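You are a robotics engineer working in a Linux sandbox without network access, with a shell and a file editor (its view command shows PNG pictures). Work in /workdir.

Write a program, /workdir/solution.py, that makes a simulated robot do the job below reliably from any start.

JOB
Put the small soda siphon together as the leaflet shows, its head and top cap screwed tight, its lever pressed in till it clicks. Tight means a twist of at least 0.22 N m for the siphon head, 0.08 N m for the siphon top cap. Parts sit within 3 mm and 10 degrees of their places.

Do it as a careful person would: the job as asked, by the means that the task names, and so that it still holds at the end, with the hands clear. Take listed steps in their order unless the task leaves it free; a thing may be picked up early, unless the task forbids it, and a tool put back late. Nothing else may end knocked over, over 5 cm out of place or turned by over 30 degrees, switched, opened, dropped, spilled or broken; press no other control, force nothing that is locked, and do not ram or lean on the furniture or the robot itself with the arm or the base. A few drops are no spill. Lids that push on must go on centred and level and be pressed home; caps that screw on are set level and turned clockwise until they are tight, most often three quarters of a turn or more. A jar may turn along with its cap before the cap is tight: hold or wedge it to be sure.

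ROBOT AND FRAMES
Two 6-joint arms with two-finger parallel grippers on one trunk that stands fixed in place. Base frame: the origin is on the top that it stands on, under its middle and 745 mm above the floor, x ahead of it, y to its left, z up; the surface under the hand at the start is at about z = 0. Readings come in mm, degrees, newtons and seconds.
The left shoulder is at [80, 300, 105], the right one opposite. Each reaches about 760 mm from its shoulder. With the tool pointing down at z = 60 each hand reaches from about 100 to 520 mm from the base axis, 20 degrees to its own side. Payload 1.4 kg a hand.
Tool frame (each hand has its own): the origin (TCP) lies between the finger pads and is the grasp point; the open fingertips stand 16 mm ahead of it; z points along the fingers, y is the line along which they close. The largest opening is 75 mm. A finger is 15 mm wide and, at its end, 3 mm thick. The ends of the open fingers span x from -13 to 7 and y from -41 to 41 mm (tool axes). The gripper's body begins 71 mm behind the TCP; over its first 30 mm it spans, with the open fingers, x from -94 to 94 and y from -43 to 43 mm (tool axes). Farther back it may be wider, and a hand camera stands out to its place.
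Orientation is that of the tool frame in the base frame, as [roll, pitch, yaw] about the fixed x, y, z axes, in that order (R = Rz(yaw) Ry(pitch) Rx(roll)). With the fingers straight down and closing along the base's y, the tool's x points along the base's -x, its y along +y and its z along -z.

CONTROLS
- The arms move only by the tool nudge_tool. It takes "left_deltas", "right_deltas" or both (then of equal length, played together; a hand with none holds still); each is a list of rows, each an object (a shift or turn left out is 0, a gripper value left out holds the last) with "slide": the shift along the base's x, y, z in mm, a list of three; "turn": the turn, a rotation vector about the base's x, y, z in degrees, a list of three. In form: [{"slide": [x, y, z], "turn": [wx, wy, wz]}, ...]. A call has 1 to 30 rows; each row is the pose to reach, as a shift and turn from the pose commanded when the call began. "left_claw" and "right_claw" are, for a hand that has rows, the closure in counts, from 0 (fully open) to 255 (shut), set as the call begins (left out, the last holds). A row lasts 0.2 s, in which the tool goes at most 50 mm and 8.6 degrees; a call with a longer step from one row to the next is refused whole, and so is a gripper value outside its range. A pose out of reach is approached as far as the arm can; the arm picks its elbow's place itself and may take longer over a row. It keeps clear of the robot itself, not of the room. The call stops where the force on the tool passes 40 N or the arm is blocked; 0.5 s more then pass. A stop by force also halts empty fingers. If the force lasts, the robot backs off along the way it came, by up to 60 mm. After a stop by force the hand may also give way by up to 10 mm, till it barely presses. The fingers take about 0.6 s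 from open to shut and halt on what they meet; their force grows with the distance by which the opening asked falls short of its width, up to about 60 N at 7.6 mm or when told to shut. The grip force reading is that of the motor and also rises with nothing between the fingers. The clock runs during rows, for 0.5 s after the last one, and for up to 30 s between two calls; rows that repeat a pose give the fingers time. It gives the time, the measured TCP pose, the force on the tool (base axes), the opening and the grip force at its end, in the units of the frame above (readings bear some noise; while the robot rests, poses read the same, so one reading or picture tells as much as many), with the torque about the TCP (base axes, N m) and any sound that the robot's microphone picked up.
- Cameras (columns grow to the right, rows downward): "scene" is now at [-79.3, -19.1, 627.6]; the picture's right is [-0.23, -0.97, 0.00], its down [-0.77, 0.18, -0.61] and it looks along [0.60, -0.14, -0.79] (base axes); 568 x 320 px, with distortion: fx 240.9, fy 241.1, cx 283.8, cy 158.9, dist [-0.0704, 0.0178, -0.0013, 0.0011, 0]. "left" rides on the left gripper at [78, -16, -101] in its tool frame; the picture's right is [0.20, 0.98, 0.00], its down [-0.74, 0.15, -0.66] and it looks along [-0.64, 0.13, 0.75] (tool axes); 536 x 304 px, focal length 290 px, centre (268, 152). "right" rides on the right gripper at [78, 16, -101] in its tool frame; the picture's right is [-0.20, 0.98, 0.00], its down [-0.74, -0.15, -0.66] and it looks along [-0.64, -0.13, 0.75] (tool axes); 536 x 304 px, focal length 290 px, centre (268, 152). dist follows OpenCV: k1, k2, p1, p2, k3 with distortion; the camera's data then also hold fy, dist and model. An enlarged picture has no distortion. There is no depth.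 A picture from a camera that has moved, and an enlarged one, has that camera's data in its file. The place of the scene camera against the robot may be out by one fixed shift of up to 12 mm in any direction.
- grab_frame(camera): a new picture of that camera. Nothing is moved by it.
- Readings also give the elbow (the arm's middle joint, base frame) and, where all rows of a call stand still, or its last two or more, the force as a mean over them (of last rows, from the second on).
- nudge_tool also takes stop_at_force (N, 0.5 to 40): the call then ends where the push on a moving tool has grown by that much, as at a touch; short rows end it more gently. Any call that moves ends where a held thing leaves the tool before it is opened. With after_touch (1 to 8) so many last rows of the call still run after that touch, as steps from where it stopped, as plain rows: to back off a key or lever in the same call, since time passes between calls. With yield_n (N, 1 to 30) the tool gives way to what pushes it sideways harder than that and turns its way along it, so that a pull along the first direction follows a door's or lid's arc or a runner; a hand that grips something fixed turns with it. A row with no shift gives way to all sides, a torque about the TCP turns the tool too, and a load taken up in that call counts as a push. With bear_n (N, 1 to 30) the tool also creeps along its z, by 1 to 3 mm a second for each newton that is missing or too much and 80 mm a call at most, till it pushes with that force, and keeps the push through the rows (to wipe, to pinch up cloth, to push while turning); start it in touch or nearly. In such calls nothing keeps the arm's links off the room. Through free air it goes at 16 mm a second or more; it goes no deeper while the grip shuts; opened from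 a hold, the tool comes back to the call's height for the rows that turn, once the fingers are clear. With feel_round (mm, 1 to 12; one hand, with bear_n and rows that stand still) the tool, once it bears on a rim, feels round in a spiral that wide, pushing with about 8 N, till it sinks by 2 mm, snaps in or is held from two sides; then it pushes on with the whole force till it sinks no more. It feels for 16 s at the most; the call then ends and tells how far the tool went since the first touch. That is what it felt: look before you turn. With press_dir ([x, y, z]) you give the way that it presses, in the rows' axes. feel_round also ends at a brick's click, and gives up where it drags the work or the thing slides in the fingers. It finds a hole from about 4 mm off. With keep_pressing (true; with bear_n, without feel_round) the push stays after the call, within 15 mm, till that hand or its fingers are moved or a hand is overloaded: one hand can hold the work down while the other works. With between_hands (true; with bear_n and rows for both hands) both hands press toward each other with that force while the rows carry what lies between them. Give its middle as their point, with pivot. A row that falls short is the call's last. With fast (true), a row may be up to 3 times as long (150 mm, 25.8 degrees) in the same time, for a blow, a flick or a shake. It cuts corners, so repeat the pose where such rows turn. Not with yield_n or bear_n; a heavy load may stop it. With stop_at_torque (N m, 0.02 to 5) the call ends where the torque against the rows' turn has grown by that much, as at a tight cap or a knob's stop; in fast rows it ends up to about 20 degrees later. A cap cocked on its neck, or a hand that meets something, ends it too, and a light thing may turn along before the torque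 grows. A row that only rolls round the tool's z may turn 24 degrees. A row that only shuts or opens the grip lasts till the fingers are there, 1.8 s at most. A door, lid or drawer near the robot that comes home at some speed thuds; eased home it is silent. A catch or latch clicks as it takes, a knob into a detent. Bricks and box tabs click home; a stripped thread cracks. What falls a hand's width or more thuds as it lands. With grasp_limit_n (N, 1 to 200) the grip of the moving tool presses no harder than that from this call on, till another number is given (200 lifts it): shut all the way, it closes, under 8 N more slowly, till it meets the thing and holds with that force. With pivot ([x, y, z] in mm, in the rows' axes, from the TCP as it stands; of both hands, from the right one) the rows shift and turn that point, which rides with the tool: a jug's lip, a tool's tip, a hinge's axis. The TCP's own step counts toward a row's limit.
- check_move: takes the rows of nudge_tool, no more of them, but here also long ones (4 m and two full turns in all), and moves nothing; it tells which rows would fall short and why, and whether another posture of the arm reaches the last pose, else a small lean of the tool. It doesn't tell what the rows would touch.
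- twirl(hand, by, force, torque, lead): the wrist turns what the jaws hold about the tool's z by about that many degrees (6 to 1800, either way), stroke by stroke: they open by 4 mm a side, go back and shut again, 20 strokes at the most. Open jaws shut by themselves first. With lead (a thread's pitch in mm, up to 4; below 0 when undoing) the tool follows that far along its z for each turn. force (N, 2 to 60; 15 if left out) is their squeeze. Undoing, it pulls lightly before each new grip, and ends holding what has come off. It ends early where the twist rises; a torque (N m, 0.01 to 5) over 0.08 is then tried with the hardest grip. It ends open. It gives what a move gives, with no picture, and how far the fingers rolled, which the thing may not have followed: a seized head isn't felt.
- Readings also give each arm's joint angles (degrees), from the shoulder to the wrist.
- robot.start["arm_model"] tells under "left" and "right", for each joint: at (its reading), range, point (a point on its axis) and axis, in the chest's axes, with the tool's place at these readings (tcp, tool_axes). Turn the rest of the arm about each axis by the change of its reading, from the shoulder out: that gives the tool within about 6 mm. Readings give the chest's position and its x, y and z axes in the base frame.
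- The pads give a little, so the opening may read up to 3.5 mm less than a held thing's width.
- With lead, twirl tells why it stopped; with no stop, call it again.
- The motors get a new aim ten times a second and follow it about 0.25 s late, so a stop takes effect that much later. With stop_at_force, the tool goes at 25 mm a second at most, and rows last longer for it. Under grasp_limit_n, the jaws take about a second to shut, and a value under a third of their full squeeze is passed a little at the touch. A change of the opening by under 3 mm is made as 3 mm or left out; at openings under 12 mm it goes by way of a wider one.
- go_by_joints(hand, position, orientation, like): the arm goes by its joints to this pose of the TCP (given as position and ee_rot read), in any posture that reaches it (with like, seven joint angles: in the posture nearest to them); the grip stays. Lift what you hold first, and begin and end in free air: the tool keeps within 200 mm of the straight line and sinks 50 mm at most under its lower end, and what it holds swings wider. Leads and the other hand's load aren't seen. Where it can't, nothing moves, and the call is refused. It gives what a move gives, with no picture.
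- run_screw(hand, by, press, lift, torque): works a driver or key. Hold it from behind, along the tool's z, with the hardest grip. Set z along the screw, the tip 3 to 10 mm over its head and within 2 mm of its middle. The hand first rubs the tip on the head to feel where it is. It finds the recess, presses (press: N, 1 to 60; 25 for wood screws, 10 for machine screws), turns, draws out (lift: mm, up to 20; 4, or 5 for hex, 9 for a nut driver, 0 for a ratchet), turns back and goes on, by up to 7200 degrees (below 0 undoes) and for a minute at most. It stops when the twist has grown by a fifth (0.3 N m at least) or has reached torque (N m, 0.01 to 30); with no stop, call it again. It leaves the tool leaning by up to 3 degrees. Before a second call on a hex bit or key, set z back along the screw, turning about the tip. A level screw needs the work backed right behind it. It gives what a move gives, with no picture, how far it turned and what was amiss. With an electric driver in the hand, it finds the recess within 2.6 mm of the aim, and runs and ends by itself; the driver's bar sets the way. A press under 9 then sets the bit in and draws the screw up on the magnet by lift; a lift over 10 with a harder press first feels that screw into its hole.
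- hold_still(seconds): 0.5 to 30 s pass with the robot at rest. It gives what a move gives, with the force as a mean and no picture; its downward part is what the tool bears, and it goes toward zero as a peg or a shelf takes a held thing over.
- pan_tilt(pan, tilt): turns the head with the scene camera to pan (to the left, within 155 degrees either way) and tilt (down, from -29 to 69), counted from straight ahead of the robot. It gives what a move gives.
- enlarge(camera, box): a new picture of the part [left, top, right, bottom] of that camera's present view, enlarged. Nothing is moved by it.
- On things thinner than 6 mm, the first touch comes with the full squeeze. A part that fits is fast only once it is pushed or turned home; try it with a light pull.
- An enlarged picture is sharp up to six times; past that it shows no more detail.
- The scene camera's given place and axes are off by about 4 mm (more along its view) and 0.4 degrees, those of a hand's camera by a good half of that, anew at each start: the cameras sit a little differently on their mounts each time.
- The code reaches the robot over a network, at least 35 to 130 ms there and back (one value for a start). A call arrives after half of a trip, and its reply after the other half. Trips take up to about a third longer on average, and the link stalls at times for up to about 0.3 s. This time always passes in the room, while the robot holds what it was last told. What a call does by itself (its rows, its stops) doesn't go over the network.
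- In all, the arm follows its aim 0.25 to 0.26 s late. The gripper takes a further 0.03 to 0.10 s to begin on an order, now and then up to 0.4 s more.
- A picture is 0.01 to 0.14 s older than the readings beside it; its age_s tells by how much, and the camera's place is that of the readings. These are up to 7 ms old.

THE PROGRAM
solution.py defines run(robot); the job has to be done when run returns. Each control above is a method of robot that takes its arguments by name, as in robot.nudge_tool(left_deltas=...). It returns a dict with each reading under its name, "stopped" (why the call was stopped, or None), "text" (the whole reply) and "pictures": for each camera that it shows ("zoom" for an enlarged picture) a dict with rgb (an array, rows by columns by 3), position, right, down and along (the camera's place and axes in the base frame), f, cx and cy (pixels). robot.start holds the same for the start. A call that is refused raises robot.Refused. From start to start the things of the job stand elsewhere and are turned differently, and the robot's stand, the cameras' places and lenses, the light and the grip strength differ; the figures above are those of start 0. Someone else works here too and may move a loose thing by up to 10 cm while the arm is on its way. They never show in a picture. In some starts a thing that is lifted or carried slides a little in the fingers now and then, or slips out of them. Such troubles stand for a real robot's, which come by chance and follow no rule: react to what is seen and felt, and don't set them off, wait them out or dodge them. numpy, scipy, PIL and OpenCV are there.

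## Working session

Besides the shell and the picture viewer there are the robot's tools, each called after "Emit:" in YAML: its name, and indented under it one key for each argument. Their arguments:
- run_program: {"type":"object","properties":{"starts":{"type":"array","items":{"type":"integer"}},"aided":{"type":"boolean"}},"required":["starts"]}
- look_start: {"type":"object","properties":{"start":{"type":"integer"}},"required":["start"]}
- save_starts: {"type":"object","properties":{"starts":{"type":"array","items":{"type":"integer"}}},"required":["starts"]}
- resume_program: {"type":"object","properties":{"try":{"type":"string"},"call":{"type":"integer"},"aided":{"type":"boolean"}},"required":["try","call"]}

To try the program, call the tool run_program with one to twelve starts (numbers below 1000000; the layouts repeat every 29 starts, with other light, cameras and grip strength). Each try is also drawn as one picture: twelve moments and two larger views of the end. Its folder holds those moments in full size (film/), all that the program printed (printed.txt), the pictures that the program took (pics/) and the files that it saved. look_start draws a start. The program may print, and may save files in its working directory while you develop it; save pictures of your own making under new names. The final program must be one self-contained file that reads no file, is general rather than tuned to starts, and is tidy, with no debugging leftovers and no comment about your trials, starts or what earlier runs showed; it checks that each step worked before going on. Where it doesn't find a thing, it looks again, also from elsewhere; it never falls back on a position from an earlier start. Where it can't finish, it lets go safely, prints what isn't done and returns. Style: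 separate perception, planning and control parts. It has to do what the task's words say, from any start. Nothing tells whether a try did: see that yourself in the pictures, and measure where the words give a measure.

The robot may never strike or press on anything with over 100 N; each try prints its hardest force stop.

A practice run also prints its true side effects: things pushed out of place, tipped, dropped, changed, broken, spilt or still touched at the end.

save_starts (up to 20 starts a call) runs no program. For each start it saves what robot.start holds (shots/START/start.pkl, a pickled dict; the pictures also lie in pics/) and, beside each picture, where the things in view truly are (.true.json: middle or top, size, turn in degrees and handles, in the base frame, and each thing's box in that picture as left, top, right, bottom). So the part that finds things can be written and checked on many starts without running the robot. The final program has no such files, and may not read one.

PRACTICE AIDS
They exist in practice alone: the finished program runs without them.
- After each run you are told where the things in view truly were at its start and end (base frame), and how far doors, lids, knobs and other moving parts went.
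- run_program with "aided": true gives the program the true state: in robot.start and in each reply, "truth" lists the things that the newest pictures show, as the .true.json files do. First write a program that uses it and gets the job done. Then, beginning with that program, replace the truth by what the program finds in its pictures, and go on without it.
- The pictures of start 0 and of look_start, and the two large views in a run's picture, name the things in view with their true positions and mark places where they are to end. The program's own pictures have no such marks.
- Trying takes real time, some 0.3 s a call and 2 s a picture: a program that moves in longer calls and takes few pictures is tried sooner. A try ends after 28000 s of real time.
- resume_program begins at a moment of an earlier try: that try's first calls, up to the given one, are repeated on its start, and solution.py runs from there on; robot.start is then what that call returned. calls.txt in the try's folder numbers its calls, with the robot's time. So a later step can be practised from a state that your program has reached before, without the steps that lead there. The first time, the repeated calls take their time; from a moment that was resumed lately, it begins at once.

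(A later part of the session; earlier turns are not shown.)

View /workdir/tmp/a.png

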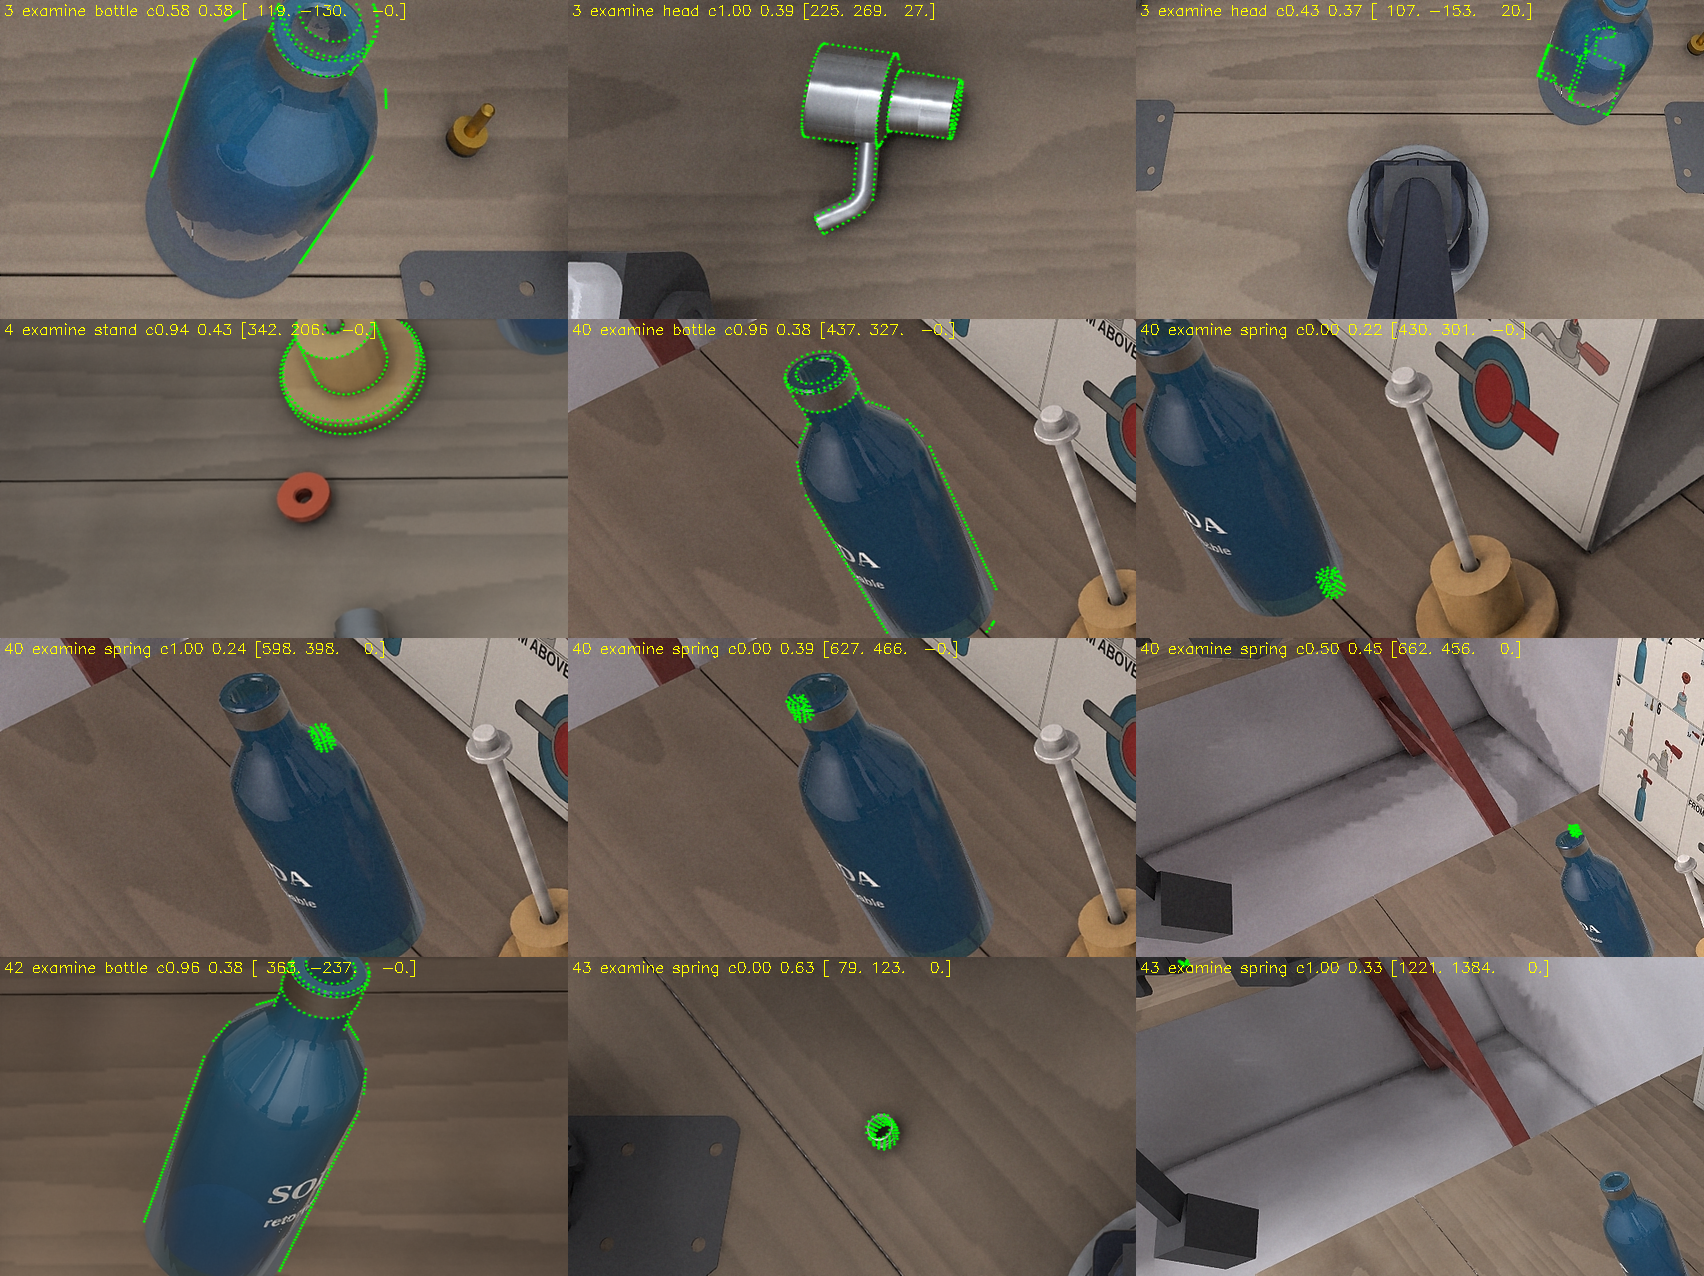

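```bash
cd /workdir; wc -l src/*.py; cat build.sh; cat src/a_geom.py src/b_shapes.py
```

```text
   197 src/a_geom.py
   191 src/b_shapes.py
   128 src/c_parts.py
   252 src/d_vision.py
   113 src/e_calib.py
   133 src/f_scene.py
   174 src/f_sight.py
   125 src/f_survey.py
   180 src/g_collide.py
   149 src/h_plan.py
   212 src/k_hand.py
   143 src/m_moves.py
   145 src/x_dev.py
  2142 total
cd /workdir; cat src/[a-w]_*.py src/x_dev.py exp.py > solution.py; python3 -m py_compile solution.py
import copy
import itertools
import math

import cv2
import numpy as np
from scipy import ndimage
from scipy.spatial.transform import Rotation

# =====================================================================================
# Geometry: poses are 4 x 4 matrices, lengths are millimetres, angles are degrees
# =====================================================================================

SIDES = ('left', 'right')
EX, EY, EZ = np.eye(3)


def other(side):
    return 'right' if side == 'left' else 'left'


def unit(v):
    v = np.asarray(v, float)
    return v / max(np.linalg.norm(v), 1e-12)


def norm(v):
    return float(np.linalg.norm(v))


def wrap(angle):
    return (angle + 180.0) % 360.0 - 180.0


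def cross(a, b):
    return np.array([a[1] * b[2] - a[2] * b[1], a[2] * b[0] - a[0] * b[2], a[0] * b[1] - a[1] * b[0]])


def rot(vector):
    """The rotation matrix of a rotation vector."""
    return cv2.Rodrigues(np.radians(np.asarray(vector, float)))[0]


def rotvec(matrix):
    return Rotation.from_matrix(matrix[:3, :3]).as_rotvec(degrees=True)


def rot_x(angle):
    c, s = math.cos(math.radians(angle)), math.sin(math.radians(angle))
    return np.array([[1, 0, 0], [0, c, -s], [0, s, c]])


def rot_y(angle):
    c, s = math.cos(math.radians(angle)), math.sin(math.radians(angle))
    return np.array([[c, 0, s], [0, 1, 0], [-s, 0, c]])


def rot_z(angle):
    c, s = math.cos(math.radians(angle)), math.sin(math.radians(angle))
    return np.array([[c, -s, 0], [s, c, 0], [0, 0, 1]])


def pose(position=(0, 0, 0), rotation=None):
    T = np.eye(4)
    T[:3, 3] = position
    if rotation is not None:
        T[:3, :3] = rotation
    return T


def inv(T):
    return pose(-T[:3, :3].T @ T[:3, 3], T[:3, :3].T)


def apply(T, points):
    return np.asarray(points, float) @ T[:3, :3].T + T[:3, 3]


def shifted(T, by):
    return pose(T[:3, 3] + by, T[:3, :3])


def turned(T, rotation, about):
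    """T turned by a rotation matrix about a point."""
    return pose(about + rotation @ (T[:3, 3] - about), rotation @ T[:3, :3])


def angle_between(a, b):
    return math.degrees(math.atan2(norm(cross(a, b)), float(np.dot(a, b))))


def align(a, b):
    """The smallest rotation that takes direction a to direction b."""
    axis = cross(unit(a), unit(b))
    if norm(axis) < 1e-9:
        if np.dot(a, b) > 0:
            return np.eye(3)
        axis = cross(a, EX if abs(unit(a)[0]) < 0.9 else EY)
    return rot(unit(axis) * angle_between(a, b))


def heading(v):
    return math.degrees(math.atan2(v[1], v[0]))


def direction(angle):
    return np.array([math.cos(math.radians(angle)), math.sin(math.radians(angle)), 0.0])


def gap(A, B):
    """Distance and angle between two poses."""
    cosine = (np.trace(A[:3, :3].T @ B[:3, :3]) - 1) / 2
    return norm(A[:3, 3] - B[:3, 3]), math.degrees(math.acos(min(1.0, max(-1.0, cosine))))


def blend(A, B, t):
    turn = rotvec(B[:3, :3] @ A[:3, :3].T)
    return pose(A[:3, 3] + t * (B[:3, 3] - A[:3, 3]), rot(turn * t) @ A[:3, :3])


def hand_rotation(yaw, lean):
    """Fingers that close level and lean from straight down toward the heading yaw."""
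    return rot_z(yaw) @ rot_y(180.0 - lean)


# =====================================================================================
# Kinematics: joints are (swing, shoulder, elbow, wrist pitch, wrist yaw, roll)
# =====================================================================================

ARM_BASE = {'left': np.array([60.0, 300.0, 105.0]), 'right': np.array([60.0, -300.0, 105.0])}
SHOULDER_OUT, UPPER_ARM, WRIST_LINK = 20.0, 264.0, 74.0
FOREARM, FOREARM_BEND = math.hypot(60, 245), math.degrees(math.atan2(60, 245))
WRIST_TO_TCP = np.array([44.0, 0.0, 166.3])
JOINT_LOW = np.array([-148.0, -88.0, 2.0, -88.0, -88.0, -118.0])
JOINT_HIGH = np.array([148.0, 118.0, 175.0, 88.0, 88.0, 118.0])
JOINT_SPRING = np.radians([80.0, 80.0, 80.0, 10.0, 10.0, 10.0])
JOINT_FRICTION = np.array([0.3, 0.45, 0.45, 0.05, 0.04, 0.04])


def joint_frames(side, q):
    """Frames at the shoulder, the elbow, the wrist's pitch joint, the wrist's middle and the TCP."""
    swing = rot_z(q[0])
    shoulder = pose(ARM_BASE[side] + swing[:, 0] * SHOULDER_OUT, swing @ rot_y(q[1]))
    elbow = pose(apply(shoulder, (0, 0, UPPER_ARM)), swing @ rot_y(q[1] + q[2]))
    pitch = pose(apply(elbow, (-60, 0, 245)), swing @ rot_y(q[1] + q[2] + q[3]))
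    wrist = pose(apply(pitch, (0, 0, WRIST_LINK)), pitch[:3, :3] @ rot_x(q[4]))
    tool = wrist[:3, :3] @ rot_z(q[5])
    return shoulder, elbow, pitch, wrist, pose(wrist[:3, 3] + tool @ WRIST_TO_TCP, tool)


def forward(side, q):
    return joint_frames(side, q)[-1]


def inverse(side, T):
    """The joint angles that reach a TCP pose, whatever their limits; None where the arm is too short."""
    w = T[:3, 3] - T[:3, :3] @ WRIST_TO_TCP - ARM_BASE[side]
    swing = heading(w)
    R = rot_z(-swing) @ T[:3, :3]
    yaw = math.degrees(math.asin(max(-1.0, min(1.0, -R[1, 2]))))
    pitch = math.degrees(math.atan2(R[0, 2], R[2, 2]))
    pitch += 360.0 if pitch < -60 else 0.0
    roll = math.degrees(math.atan2(R[1, 0], R[1, 1]))
    out = math.hypot(w[0], w[1]) - SHOULDER_OUT - WRIST_LINK * math.sin(math.radians(pitch))
    up = w[2] - WRIST_LINK * math.cos(math.radians(pitch))
    cosine = (out * out + up * up - UPPER_ARM ** 2 - FOREARM ** 2) / (2 * UPPER_ARM * FOREARM)
    if abs(cosine) > 1:
        return None
    bend = math.acos(cosine)
    shoulder = math.degrees(math.atan2(out, up) - math.atan2(FOREARM * math.sin(bend), UPPER_ARM + FOREARM * cosine))
    elbow = math.degrees(bend) + FOREARM_BEND
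    return np.array([swing, shoulder, elbow, pitch - shoulder - elbow, yaw, roll])


def levers(side, q, point):
    """Each joint's torque (N m) for a unit force (N) at a point of the tool's frame and for a unit torque, along x, y and z."""
    shoulder, elbow, pitch, wrist, tool = joint_frames(side, q)
    axes = np.array([EZ, shoulder[:3, 1], elbow[:3, 1], pitch[:3, 1], wrist[:3, 0], wrist[:3, 2]])
    centres = np.array([ARM_BASE[side]] + [F[:3, 3] for F in (shoulder, elbow, pitch, wrist, wrist)])
    return np.c_[np.cross(axes, apply(tool, point) - centres) / 1000, axes]


def joint_margin(q):
    """How far the nearest joint is from its limit, or the elbow from a straight arm."""
    if q is None:
        return -180.0
    return float(min(np.min(q - JOINT_LOW), np.min(JOINT_HIGH - q), q[2] - FOREARM_BEND - 12.0))


def read_joints(side, reply):
    j = reply[side + '_joint angles']
    s = -1.0 if side == 'left' else 1.0
    return np.array([s * j[0], j[1], j[3], j[4], s * (j[5] - 90.0), s * j[6]])


def read_pose(side, reply):
    return pose(reply[side + '_position'], Rotation.from_euler('xyz', reply[side + '_ee_rot'], degrees=True).as_matrix())


# =====================================================================================
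# Shapes: solids that know their inside and the edges that they show to an eye
# =====================================================================================

def _spaced(length, step):
    n = max(2, int(length / step))
    return (np.arange(n) + 0.5) / n


def _segment(a, b, step, weight=1.0):
    t = _spaced(norm(b - a), step)
    return a + t[:, None] * (b - a), np.tile(unit(b - a), (len(t), 1)), np.full(len(t), weight)


def _ring(r, z, step, weight=1.0):
    a = 2 * np.pi * _spaced(2 * np.pi * r, step)
    c, s = np.cos(a), np.sin(a)
    return np.c_[r * c, r * s, np.full(len(a), z)], np.c_[-s, c, 0 * a], np.full(len(a), weight)


def _limbs(r0, z0, r1, z1, eye, step, weight=1.0):
    """The two outlines of a cone's piece that stands on the z axis."""
    slope = (r1 - r0) / (z1 - z0)
    cosine = (r0 + slope * (eye[2] - z0)) / max(math.hypot(eye[0], eye[1]), 1e-6)
    if abs(cosine) >= 1:
        return []
    sides = [direction(heading(eye) + sign * math.degrees(math.acos(cosine))) for sign in (-1, 1)]
    return [_segment(r0 * d + z0 * EZ, r1 * d + z1 * EZ, step, weight) for d in sides]


class Lathe:
    """A solid of revolution. Its profile is a list of (radius, height, weight of the ring's edge there)."""

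    CELL = 0.1

    def __init__(self, profile, frame=None, outline=1.0):
        self.profile = np.array(profile, float)
        self.frame = np.eye(4) if frame is None else frame
        self.outline = outline
        self.low = self.profile[:, 1].min() - 1
        cells = (self.profile[:, :2] - (0, self.low)) / self.CELL
        self.raster = np.zeros((int(cells[:, 1].max()) + 10, int(cells[:, 0].max()) + 10), np.uint8)
        cv2.fillPoly(self.raster, [np.round(cells * 16).astype(np.int32)], 1, shift=4)
        self.raster = cv2.erode(self.raster, np.ones((3, 3), np.uint8))

    def inside(self, points):
        p = apply(inv(self.frame), points)
        col = np.minimum((np.hypot(p[..., 0], p[..., 1]) / self.CELL + 0.5).astype(int), self.raster.shape[1] - 1)
        row = np.clip(((p[..., 2] - self.low) / self.CELL + 0.5).astype(int), 0, self.raster.shape[0] - 1)
        return self.raster[row, col] > 0

    def edges(self, eye, step):
        eye = apply(inv(self.frame), eye)
        found = [_ring(r, z, step, w) for r, z, w in self.profile if w > 0]
        for (r0, z0, _), (r1, z1, _) in zip(self.profile[:-1], self.profile[1:]):
            if z1 - z0 > 0.9 and self.outline:
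                found += _limbs(r0, z0, r1, z1, eye, step, self.outline)
        return [(apply(self.frame, p), t @ self.frame[:3, :3].T, w) for p, t, w in found]


def rod(a, b, radius, end=0.0):
    a, b = np.array(a, float), np.array(b, float)
    length = norm(b - a)
    return Lathe([(0, 0, 0), (radius, 0, 0), (radius, length, end), (0, length, 0)], pose(a, align(EZ, b - a)))


class Coil:
    """A wire wound about the z axis. Its course is a list of (turns, height)."""

    def __init__(self, radius, wire, course):
        self.radius, self.wire, self.course = radius, wire, np.array(course, float)

    def _centre(self, turns):
        angle = 2 * np.pi * turns
        return np.stack([self.radius * np.cos(angle), self.radius * np.sin(angle), np.interp(turns, *self.course.T)], -1)

    def inside(self, points):
        turns = (np.arctan2(points[..., 1], points[..., 0]) / (2 * np.pi) % 1)[..., None] + np.arange(math.ceil(self.course[-1, 0]))
        up = np.abs(np.interp(turns, *self.course.T, right=1e3) - points[..., 2:]).min(-1)
        return np.hypot(up, np.hypot(points[..., 0], points[..., 1]) - self.radius) < self.wire - 0.1

    def edges(self, eye, step):
        turns = _spaced(2 * np.pi * self.radius * self.course[-1, 0], step) * self.course[-1, 0]
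        centres = self._centre(turns)
        tangents = (self._centre(turns + 1e-4) - centres) / (2e-4 * np.pi * self.radius)
        out = np.cross(tangents, eye - centres)
        out *= self.wire / np.linalg.norm(out, axis=1)[:, None]
        return [(centres + sign * out, tangents, np.ones(len(turns))) for sign in (-1, 1)]


class Block:
    """A convex solid between two end faces with the same number of corners."""

    def __init__(self, first, second, weight=1.0):
        self.first, self.second, self.weight = np.array(first, float), np.array(second, float), weight
        middle = np.vstack([self.first, self.second]).mean(0)
        n = len(self.first)
        faces = [self.first, self.second]
        faces += [np.array([self.first[i], self.first[(i + 1) % n], self.second[(i + 1) % n], self.second[i]]) for i in range(n)]
        self.planes = []
        for face in faces:
            normal = unit(cross(face[2] - face[0], face[-1] - face[1]))
            normal *= np.sign(normal @ (face.mean(0) - middle))
            self.planes.append(np.append(normal, -normal @ face.mean(0)))
        self.planes = np.array(self.planes)

    def inside(self, points, skin=0.15):
        return (points @ self.planes[:, :3].T + self.planes[:, 3]).max(-1) < -skin

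    def edges(self, eye, step):
        if not self.weight:
            return []
        pairs = list(zip(self.first, self.second))
        for face in (self.first, self.second):
            pairs += list(zip(face, np.roll(face, 1, 0)))
        return [_segment(a, b, step, self.weight) for a, b in pairs]


def box(x0, x1, y0, y1, z0, z1, weight=1.0):
    return Block(*[[(x, y0, z0), (x, y1, z0), (x, y1, z1), (x, y0, z1)] for x in (x0, x1)], weight)


class Shape:
    """Solids joined together, less a cut, with further straight edges."""

    RAY = np.cumsum(np.r_[0.5, 0.3 * 1.055 ** np.arange(56)])

    def __init__(self, solids, middle, cut=None, lines=()):
        self.solids, self.middle, self.cut = solids, np.array(middle, float), cut
        self.lines = np.array(lines, float)

    def inside(self, points):
        hit = np.any([s.inside(points) for s in self.solids], 0)
        return hit & ~self.cut.inside(points, -0.1) if self.cut else hit

    def around(self, middle):
        """The same shape, to be fitted about another point."""
        twin = copy.copy(self)
        twin.middle = np.array(middle, float)
        return twin

    def hides(self, points, eye):
        ray = eye - points
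        ray /= np.linalg.norm(ray, axis=1)[:, None]
        return self.inside(points[:, None] + self.RAY[None, :, None] * ray[:, None]).any(1)

    def edges(self, eye, step):
        """Points, tangents and weights of the edges that the eye sees."""
        found = [e for s in self.solids for e in s.edges(eye, step)] + [_segment(a, b, step) for a, b in self.lines]
        points, tangents, weights = (np.concatenate(c) for c in zip(*found))
        keep = ~self.hides(points, eye)
        if self.cut:
            keep &= ~self.cut.inside(points)
        return points[keep], tangents[keep], weights[keep]


class Group(Shape):
    """Shapes fixed to each other, each with its pose."""

    def __init__(self, members, middle):
        self.members, self.middle = members, np.array(middle, float)

    def inside(self, points):
        return np.any([shape.inside(apply(inv(T), points)) for shape, T in self.members], 0)

    def edges(self, eye, step):
        found = []
        for shape, T in self.members:
            points, tangents, weights = shape.edges(apply(inv(T), eye), step)
            points, keep = apply(T, points), np.ones(len(points), bool)
            for cover, where in self.members:
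                if cover is not shape and keep.any():
                    keep[keep] = ~cover.hides(apply(inv(where), points[keep]), apply(inv(where), eye))
            found.append((points[keep], tangents[keep] @ T[:3, :3].T, weights[keep]))
        return tuple(np.concatenate(c) for c in zip(*found))


class Squashed(Shape):
    """A soft shape, pressed together along its y to a share of its width."""

    def __init__(self, shape, share):
        self.shape, self.scale, self.middle = shape, np.array([1, share, 1]), shape.middle

    def inside(self, points):
        return self.shape.inside(points / self.scale)

    def edges(self, eye, step):
        points, tangents, weights = self.shape.edges(eye / self.scale, step)
        return points * self.scale, tangents * self.scale, weights
```

```bash
cd /workdir; cat src/c_parts.py src/d_vision.py
```

```text
# =====================================================================================
# The parts. Each has its origin at its foot and z upward, as it sits in the siphon
# =====================================================================================

def _head():
    body = Lathe([(0, 25, 0), (15.3, 25, 0), (15.3, 1.2, 1), (16.3, 0, 0.6), (20, 0, 1), (20, 30, 1), (13, 33, 0.7),
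                  (13, 59, 1), (8.7, 59, 0.8), (8, 58, 0.4), (8, 34, 0), (0, 34, 0)])
    spout = [rod((14, 0, 24.8), (44, 0, 28.6), 4.0), rod((44, 0, 28.6), (55.5, 0, 13.5), 4.0, 1.0)]
    lines = [[(-12.6, -3.3, 46), (-12.6, 3.3, 46)]]
    for y in (-3.3, 3.3):
        lines += [[(-12.6, y, 46), (-12.6, y, 59)], [(-12.6, y, 59), (-8, y, 59)]]
    return Shape([body] + spout, (0, 0, 35), box(-20, -4, -3.3, 3.3, 46, 70), lines)


def _lever():
    ring = Lathe([(3.1, 0, 0), (7, 0, 1), (7, 5, 1), (3.7, 5, 0.5), (3.1, 4.4, 1)])
    ends = [[(x, -6.7, 0.1), (x, 6.7, 0.1), (x, 6.7, top), (x, -6.7, top)] for x, top in ((20.7, 9.1), (58.8, 13.4))]
    return Shape([ring, box(6, 21, -2.45, 2.45, 0, 5), Block(*ends, 0.6)], (22, 0, 4))


SHAPES = {
    'bottle': Shape([Lathe([(0, 0, 0), (31, 0, 0.3), (33, 3, 0), (33, 121, 0), (28.8, 137, 0), (14.1, 156.6, 0), (14.1, 172, 0),
                            (14.9, 172, 1), (14.9, 183.5, 0.7), (14.3, 185, 0.5), (9.3, 185, 0.4), (9, 160, 0), (0, 160, 0)])],
                    (0, 0, 178)),
    'seal': Shape([Lathe([(4.5, 0, 0), (8.5, 0, 1), (8.5, 6, 0), (14, 6, 1), (14, 11, 1), (5.6, 11, 0.7), (4.5, 10, 1)])], (0, 0, 8)),
    'tube': Shape([Lathe([(0, 0, 0), (2.8, 0, 1), (4, 4, 0), (4, 165, 0), (10.8, 165, 1), (10.8, 168, 1), (6, 168, 0.5), (6, 175, 0.5),
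                          (5, 176, 0.5), (0, 176, 0)])], (0, 0, 168)),
    'head': _head(),
    'plunger': Shape([Lathe([(0, 0, 0), (6.8, 0, 1), (6.8, 3, 0), (7, 3, 1), (7, 12.2, 1), (2.55, 12.2, 0.5), (2.55, 37.1, 0.5),
                             (1.7, 38, 0.5), (0, 38, 0)])], (0, 0, 15)),
    'lever': _lever(),
    'spring': Shape([Coil(5.3, 0.75, [(0, 0.75), (0.75, 1.05), (5.2, 13.95), (5.95, 14.25)])], (0, 0, 7.5)),
    'cap': Shape([Lathe([(0, 0, 0), (17, 0, 1), (17, 23.2, 1), (12, 25.7, 0), (6, 27.4, 0), (0, 28, 0)])], (0, 0, 14)),
    'stand': Shape([Lathe([(0, 0, 0), (40, 0, 1), (40, 10, 0.5), (38, 12, 0.5), (21, 12, 0.5), (21, 50, 1), (5, 50, 0.5)])], (0, 0, 25)),
}


def finger_shape(opening, edges=False):
    """Both fingers in the tool's frame: as a cover for what lies behind them, or with the edges that their camera sees."""
    solids, lines = [], []
    for s in (-1, 1):
        def at(x, out, z):
            return x, s * (opening / 2 + out), z

        def section(back, z, inner, outer):
            return [at(back, inner, z), at(6.3, inner, z), at(6.3, outer, z), at(back, outer, z)]
        if edges:
            outer = [at(5.85, 2.75, 14.3), at(5.85, 7.5, -12.2), at(5.9, 25.1, -54.3), at(5.9, 25.1, -62.2)]
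            lines += list(zip(outer, outer[1:]))
            if opening > 40:
                lines += [(at(5.85, -0.4, 14.3), at(-7.7, 0, 14.3)), (at(-7.7, 0, 14.3), at(-42, 1.65, -25.7))]
        else:
            middle = section(-31, -12, 0.5, 8.2)
            solids += [Block(section(-7.7, 15, -0.4, 3.2), middle, 0), Block(middle, section(-75, -62, 2.5, 29), 0)]
    return Shape(solids or [box(0, 1, 0, 1, -200, -199, 0)], (0, 0, -5), lines=lines)


def _stack(radius, low, high, step=None):
    heights = np.linspace(low, high, max(2, int((high - low) / (step or 0.8 * radius)) + 2))
    return [(0, 0, z, radius) for z in heights]


def _wreath(radius, size, z, count=8):
    return [(*(radius - size) * direction(360 * k / count)[:2], z, size) for k in range(count)]


def _rest(height, tilt=0.0, roll=0.0):
    return pose((0, 0, height), rot_y(tilt) @ rot_z(roll))


class Body:
    """How a thing looks and lies: the balls that cover it, its tint against the table, its area in view and its resting poses."""

    def __init__(self, name, balls, tint, area, rests, centre):
        self.name, self.shape, self.balls = name, SHAPES[name], np.array(balls, float)
        self.tint, self.area, self.rests, self.centre = np.array(tint), area, rests, np.array(centre, float)
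        self.round = name not in ('head', 'lever')
        self.radius = float(np.max(np.linalg.norm(self.balls[:, :3] - self.centre, axis=1) + self.balls[:, 3]))


BODIES = {body.name: body for body in [
    Body('bottle', _stack(34, 30, 118, 15) + _wreath(34, 12, 11) + [(0, 0, 140, 22)] + _stack(15.5, 160, 172) + _wreath(15.5, 6, 180, 6),
         tint=(-1.0, 0.14), area=8000, rests=[_rest(0)], centre=(0, 0, 80)),
    Body('stand', _wreath(40, 7, 6, 16) + _wreath(28, 9, 6) + _wreath(21, 10, 22, 6) + _wreath(21, 10, 42, 6),
         tint=(0.42, 0.07), area=4500, rests=[_rest(0)], centre=(0, 0, 18)),
    Body('tube', _stack(4.5, 4.5, 160, 8) + [(0, 0, 167, 11)],
         tint=(-0.17, 0), area=1500, rests=[_rest(12), _rest(3.8, 87.6)], centre=(0, 0, 100)),
    Body('head', _wreath(20.5, 9, 8) + _wreath(20.5, 9, 23) + _stack(13.5, 36, 47) + _wreath(13.5, 5, 55, 6)
         + [(26, 0, 26.5, 5), (35, 0, 27.5, 5), (44, 0, 28, 5), (49, 0, 22, 5), (55, 0, 15, 5.5)],
         tint=(-0.25, 0), area=2000, centre=(3, 0, 25),
         rests=[_rest(26.5, 103.6, 69), _rest(26.5, 103.6, -69), _rest(20, 89.5, 73), _rest(20, 89.5, -73), _rest(0), _rest(59, 180)]),
    Body('cap', _wreath(17.3, 8, 7.5) + _wreath(17.3, 8, 18) + [(0, 0, 17, 11)],
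         tint=(0.8, -0.44), area=1200, rests=[_rest(0), _rest(17, 90), _rest(28, 180)], centre=(0, 0, 14)),
    Body('lever', _wreath(7.2, 3, 2.5, 5) + [(11, 0, 2.5, 3.5), (17, 0, 2.5, 3.5)] + [(x, 0, 6.5, 7.5) for x in (26, 35, 44, 54)],
         tint=(0.8, -0.44), area=750, centre=(31, 0, 6),
         rests=[_rest(0), _rest(6.9, 90, 90), _rest(6.9, 90, -90), _rest(6.7, 173.6, 180)]),
    Body('seal', _wreath(14, 4, 7.5) + [(0, 0, 5.5, 5.5)],
         tint=(0.77, -0.21), area=550, rests=[_rest(0), _rest(14, 90), _rest(11, 180)], centre=(0, 0, 7)),
    Body('plunger', [(0, 0, 6.5, 7.5)] + _stack(3, 15, 35, 5),
         tint=(0.97, 0.3), area=300, rests=[_rest(0), _rest(7, 90), _rest(9, 100)], centre=(0, 0, 13)),
    Body('spring', [(0, 0, 6, 6.8), (0, 0, 10, 6.8)],
         tint=(-0.2, 0), area=170, rests=[_rest(0), _rest(6, 90)], centre=(0, 0, 7.5)),
]}


class Part:
    """How a part is handled. Its grip point meets the tool's point depth; heights are those of its foot on the standing bottle."""

    def __init__(self, name, width, grip, depth, squeeze, leans, seat=0.0, entry=0.0, release=0.0, weight=0.0):
        self.name, self.body = name, BODIES[name]
        self.width, self.grip, self.depth = width, np.array(grip, float), np.array(depth, float)
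        self.squeeze, self.leans, self.weight = squeeze, leans, weight
        self.seat, self.entry, self.release = seat, entry, release


PARTS = {part.name: part for part in [
    Part('bottle', 66, (0, 0, 106), (-1, 0, 5), squeeze=50, leans=(60, 68, 76), weight=3.8),
    Part('seal', 28, (0, 0, 9.2), (2, 0, 12.5), squeeze=15, leans=(26, 32, 38), seat=179, entry=185, release=181.5),
    Part('tube', 12, (0, 0, 173.5), (2.5, 0, 10.5), squeeze=25, leans=(60, 66, 72), seat=25, entry=190, release=27),
    Part('head', 26, (0, 0, 49), (-1, 0, 8), squeeze=45, leans=(40, 50, 60), seat=172.5, entry=201, release=181, weight=0.7),
    Part('plunger', 5.1, (0, 0, 33.5), (1, 0, 10.5), squeeze=20, leans=(36, 41, 47), seat=205, entry=231.5, release=209),
    Part('lever', 13.2, (30, 0, 8), (1, 0, 12), squeeze=45, leans=(36, 41, 47), seat=218, entry=243, release=221),
    Part('spring', 12, (0, 0, 12), (1.5, 0, 11.5), squeeze=12, leans=(36, 41, 47), seat=223, entry=243, release=227),
    Part('cap', 34, (0, 0, 17), (-1, 0, 7), squeeze=30, leans=(38, 44, 52), seat=224, entry=243, release=228.5),
]}
ORDER = ('seal', 'tube', 'head', 'plunger', 'lever', 'spring', 'cap')


# =====================================================================================
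# Perception: fitting shapes to the edges in pictures
# =====================================================================================

TONES = np.array([[0.3, 0.5, 0.2], [1.1, -1.1, 0.0], [0.65, 0.65, -1.3]], np.float32).T
TINTS = np.array([[1, 0, -1], [-0.5, 1, -0.5]], np.float32).T
CIRCLE = np.array([direction(angle) for angle in range(0, 360, 30)])


class View:
    """A picture with its camera. The camera's frame has x to the right, y down and z along the view."""

    def __init__(self, picture, frame=None):
        self.rgb = np.ascontiguousarray(picture['rgb'])
        self.frame = self.given_frame(picture) if frame is None else frame
        self.f = np.array([picture['f'], picture.get('fy', picture['f'])], float)
        self.centre = np.array([picture['cx'], picture['cy']], float) - 0.5
        self.dist = np.array(picture['dist'], float) if picture.get('dist') is not None else None
        self.size = np.array(self.rgb.shape[1::-1])
        self.covers = []
        self._tone = {}

    @staticmethod
    def given_frame(picture):
        u, _, vt = np.linalg.svd(np.array([picture['right'], picture['down'], picture['along']], float).T)
        return pose(picture['position'], u @ vt)

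    @property
    def eye(self):
        return self.frame[:3, 3]

    def project(self, points):
        p = (np.asarray(points, float) - self.eye) @ self.frame[:3, :3]
        xy = p[..., :2] / np.maximum(p[..., 2:], 1.0)
        if self.dist is not None:
            k1, k2, p1, p2, k3 = self.dist
            x, y = xy[..., 0], xy[..., 1]
            r2 = np.minimum(x * x + y * y, 4.0)
            scale = 1 + r2 * (k1 + r2 * (k2 + r2 * k3))
            xy = np.stack([x * scale + 2 * p1 * x * y + p2 * (r2 + 2 * x * x),
                           y * scale + p1 * (r2 + 2 * y * y) + 2 * p2 * x * y], -1)
        return xy * self.f + self.centre

    def ray(self, pixel):
        xy = (np.asarray(pixel, float) - self.centre) / self.f
        if self.dist is not None:
            xy = cv2.undistortPoints(xy.reshape(1, 1, 2), np.eye(3), self.dist).ravel()
        return unit(self.frame[:3, :3] @ np.append(xy, 1.0))

    def on_level(self, pixel, height):
        d = self.ray(pixel)
        return self.eye + d * (height - self.eye[2]) / min(d[2], -1e-3)

    def depth(self, point):
        return float((point - self.eye) @ self.frame[:3, 2])

    def scale(self, point):
        """Pixels to the millimetre."""
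        return self.f[0] / max(self.depth(point), 20.0)

    def holds(self, pixels, border=3):
        return np.all((pixels >= border) & (pixels <= self.size - 1 - border), -1)

    def smooth(self, blur):
        if blur not in self._tone:
            self._tone[blur] = cv2.GaussianBlur(self.rgb.astype(np.float32), (0, 0), blur) + 25.0
        return self._tone[blur]

    def tone(self, blur):
        """Brightness and two colour differences, all relative, so that the exposure matters little."""
        return np.log(self.smooth(blur)) @ TONES

    def tints(self, blur):
        """How warm and how green each pixel is."""
        return np.log(self.smooth(blur) - 15) @ TINTS

    def sample(self, picture, points):
        """A picture's values, in this view, at some points."""
        pixels = self.project(points).astype(np.float32)
        values = cv2.remap(picture, pixels if pixels.ndim == 3 else pixels[None], None, cv2.INTER_LINEAR)
        return values if pixels.ndim == 3 else values[0]

    def shadow(self, balls, grow):
        """The pixels that some balls cover, grown by so many millimetres."""
        mask = np.zeros(self.size[::-1], np.uint8)
        for ball in balls:
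            if self.depth(ball[:3]) > ball[3] and angle_between(ball[:3] - self.eye, self.frame[:3, 2]) < 62:
                rim = self.project(ball[:3] + (ball[3] + grow) * CIRCLE @ align(EZ, ball[:3] - self.eye).T)
                cv2.fillConvexPoly(mask, np.round(rim).astype(np.int32), 1)
        return mask > 0


class Edges:
    """The edges of a shape that one view should show."""

    def __init__(self, view, shape, T, spacing=5.0, covers=()):
        step = max(spacing / view.scale(apply(T, shape.middle)), 0.25)
        points, tangents, weights = shape.edges(apply(inv(T), view.eye), step)
        world = apply(T, points)
        keep = view.holds(view.project(world)) & ((world - view.eye) @ view.frame[:3, 2] > 5)
        for cover, where in list(covers) + view.covers:
            back = inv(where)
            if keep.any():
                keep[keep] = ~cover.hides(apply(back, world[keep]), apply(back, view.eye))
        self.view, self.points, self.tangents, self.weights = view, points[keep], tangents[keep], weights[keep]

    def __len__(self):
        return len(self.points)

    def pixels(self, T):
        """Where the edge points lie in the picture, and the normals there."""
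        at = self.view.project(apply(T, self.points))
        along = self.view.project(apply(T, self.points + 0.05 * self.tangents)) - at
        along /= np.maximum(np.linalg.norm(along, axis=1)[:, None], 1e-9)
        return at, np.c_[-along[:, 1], along[:, 0]]

    def search(self, T, reach):
        """Along each normal: the offset of the likeliest edge in the picture, and how clear that edge is."""
        at, normals = self.pixels(T)
        steps = np.arange(-math.ceil(reach) - 1.0, math.ceil(reach) + 1.01, 0.5)
        picture = self.view.smooth(0.8 if reach < 5 else 1.2)
        profile = 0
        for slide in (-2.0, 0.0, 2.0):
            grid = (at + slide * np.c_[normals[:, 1], -normals[:, 0]])[:, None] + steps[None, :, None] * normals[:, None]
            profile = profile + cv2.remap(picture, grid.astype(np.float32), None, cv2.INTER_LINEAR, borderMode=cv2.BORDER_REPLICATE) / 3
        slope = np.linalg.norm(((profile[:, 2:] - profile[:, :-2]) / profile.mean(1, keepdims=True)) @ TONES, axis=2)
        peak = (slope[:, 1:-1] >= slope[:, :-2]) & (slope[:, 1:-1] > slope[:, 2:])
        clear = slope[:, 1:-1] ** 2 / (slope[:, 1:-1] ** 2 + 0.035 ** 2)
        best = np.argmax(peak * np.sqrt(slope[:, 1:-1]) * clear * np.exp(-(steps[2:-2] / reach) ** 2), 1)
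        i = np.arange(len(at))
        a, b, c = slope[i, best], slope[i, best + 1], slope[i, best + 2]
        offset = steps[2:-2][best] + 0.25 * np.clip((a - c) / np.minimum(a - 2 * b + c, -1e-9), -1, 1)
        return at + offset[:, None] * normals, normals, clear[i, best] * peak[i, best]


class Fit:
    """A fitted pose, with the share of its edges that were found and its covariance (shift, turn)."""

    def __init__(self, T, score=0.0, count=0, covariance=None):
        self.T, self.score, self.count = T, score, count
        self.covariance = np.eye(6) * 1e4 if covariance is None else covariance

    @property
    def position(self):
        return self.T[:3, 3]

    @property
    def axis(self):
        return self.T[:3, 2]


def stiffness(shift=10.0, lean=5.0, spin=10.0, axis=EZ, rise=None):
    """The weight of a guess at a pose, from its spread across and along an axis."""
    along = np.outer(axis, axis)
    across = np.eye(3) - along
    K = np.zeros((6, 6))
    K[:3, :3] = across / shift ** 2 + along / (shift if rise is None else rise) ** 2
    K[3:, 3:] = across / lean ** 2 + along / spin ** 2
    return K


def refine(views, shape, start, guess=None, K=None, reaches=(8, 5, 3, 2, 1.5), covers=()):
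    """Move a shape till its edges lie on those of the pictures. The guess, with its weight K, steadies it."""
    T = start.copy()
    guess = start if guess is None else guess
    K = stiffness() if K is None else K
    H = K
    for reach in reaches:
        edges = [e for e in (Edges(v, shape, T, covers=covers) for v in views) if len(e) > 3]
        if not edges:
            return Fit(T)
        for _ in range(2):
            marks = [e.search(T, reach) for e in edges]
            for _ in range(3):
                middle = apply(T, shape.middle)
                H = K.copy()
                g = K @ np.r_[apply(guess, shape.middle) - middle, rotvec(guess[:3, :3] @ T[:3, :3].T)]
                for e, (target, normals, clear) in zip(edges, marks):
                    world = apply(T, e.points)
                    at = e.view.project(world)
                    miss = ((target - at) * normals).sum(1)
                    push = np.stack([((e.view.project(world + 0.01 * d) - at) * normals).sum(1) * 100 for d in np.eye(3)], 1)
                    J = np.c_[push, np.radians(np.cross(world - middle, push))]
                    spread = 0.3 * reach
                    w = e.weights * clear / (1 + (miss / spread) ** 2) ** 2 / (spread + 0.5) ** 2
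                    H += (J.T * w) @ J
                    g += J.T @ (w * miss)
                step = np.linalg.solve(H, g)
                T = shifted(turned(T, rot(step[3:]), middle), step[:3])
    score, count = judge(views, shape, T, covers)
    return Fit(T, score, count, np.linalg.inv(H))


def judge(views, shape, T, covers=()):
    """The share of a shape's edges that the pictures show in their places, and the number looked for."""
    found = total = 0.0
    for e in (Edges(v, shape, T, covers=covers) for v in views):
        if len(e):
            target, normals, clear = e.search(T, 3.0)
            miss = ((target - e.pixels(T)[0]) * normals).sum(1)
            found += float((e.weights * clear * np.exp(-(miss / 1.3) ** 2)).sum())
            total += float(e.weights.sum())
    return found / max(total, 8.0), total


def direction_maps(view, shrink):
    """For eight directions: how much like an edge across that direction each pixel of the shrunk picture is."""
    key = ('directions', shrink)
    if key not in view._tone:
        tone = cv2.resize(view.tone(0.8 if shrink < 2 else 1.2), None, fx=1 / shrink, fy=1 / shrink, interpolation=cv2.INTER_AREA)
        gx, gy = (cv2.Sobel(tone, cv2.CV_32F, *d, scale=1 / 8) for d in ((1, 0), (0, 1)))
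        xx, yy, xy = (gx * gx).sum(2), (gy * gy).sum(2), (gx * gy).sum(2)
        maps = []
        for a in np.arange(8) * np.pi / 8:
            across = (xx - yy) * math.cos(2 * a) + 2 * xy * math.sin(2 * a)
            likeness = np.maximum(across / (xx + yy + 0.035 ** 2), 0) ** 1.5
            maps.append(cv2.GaussianBlur(cv2.dilate(likeness.astype(np.float32), np.ones((2, 2), np.uint8)), (0, 0), 0.8))
        view._tone[key] = maps
    return view._tone[key]


def slide_search(view, shape, T, reach, shrink=2, covers=(), keep=2):
    """Slide a shape's edges over the picture by up to reach millimetres; gives the best (score, pose) pairs."""
    edges = Edges(view, shape, T, spacing=3.0 * shrink, covers=covers)
    if len(edges) < 8:
        return []
    middle = apply(T, shape.middle)
    n = min(int(reach * view.scale(middle) / shrink) + 1, 150)
    maps = [cv2.copyMakeBorder(m, n + 1, n + 1, n + 1, n + 1, cv2.BORDER_CONSTANT, value=0.15) for m in direction_maps(view, shrink)]
    at, normals = edges.pixels(T)
    bins = np.round(np.arctan2(normals[:, 1], normals[:, 0]) * 8 / np.pi).astype(int) % 8
    total = np.zeros((2 * n + 1, 2 * n + 1), np.float32)
    for (x, y), b, w in zip(np.round((at + 0.5) / shrink).astype(int), bins, edges.weights):
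        total += np.float32(w) * maps[b][y + 1:y + 2 * n + 2, x + 1:x + 2 * n + 2]
    total /= edges.weights.sum()
    found = []
    for _ in range(keep):
        y, x = np.unravel_index(np.argmax(total), total.shape)
        ray = view.ray(view.project(middle) + shrink * np.array([x - n, y - n]))
        found.append((float(total[y, x]), shifted(T, view.eye + ray * norm(middle - view.eye) - middle)))
        total[max(y - 3, 0):y + 4, max(x - 3, 0):x + 4] = 0
    return found


def locate(views, shape, guesses, reach, K, covers=(), tries=4, shrink=2):
    """Find a shape near any of the guessed poses. The first view is searched, and all of them fit it."""
    starts = [(score, T, guess) for guess in guesses for score, T in slide_search(views[0], shape, guess, reach, shrink, covers)]
    starts.sort(key=lambda s: -s[0])
    fits = [refine(views, shape, T, guess, K, covers=covers) for _, T, guess in starts[:tries]]
    return max(fits, key=lambda f: f.score, default=Fit(guesses[0]))
```

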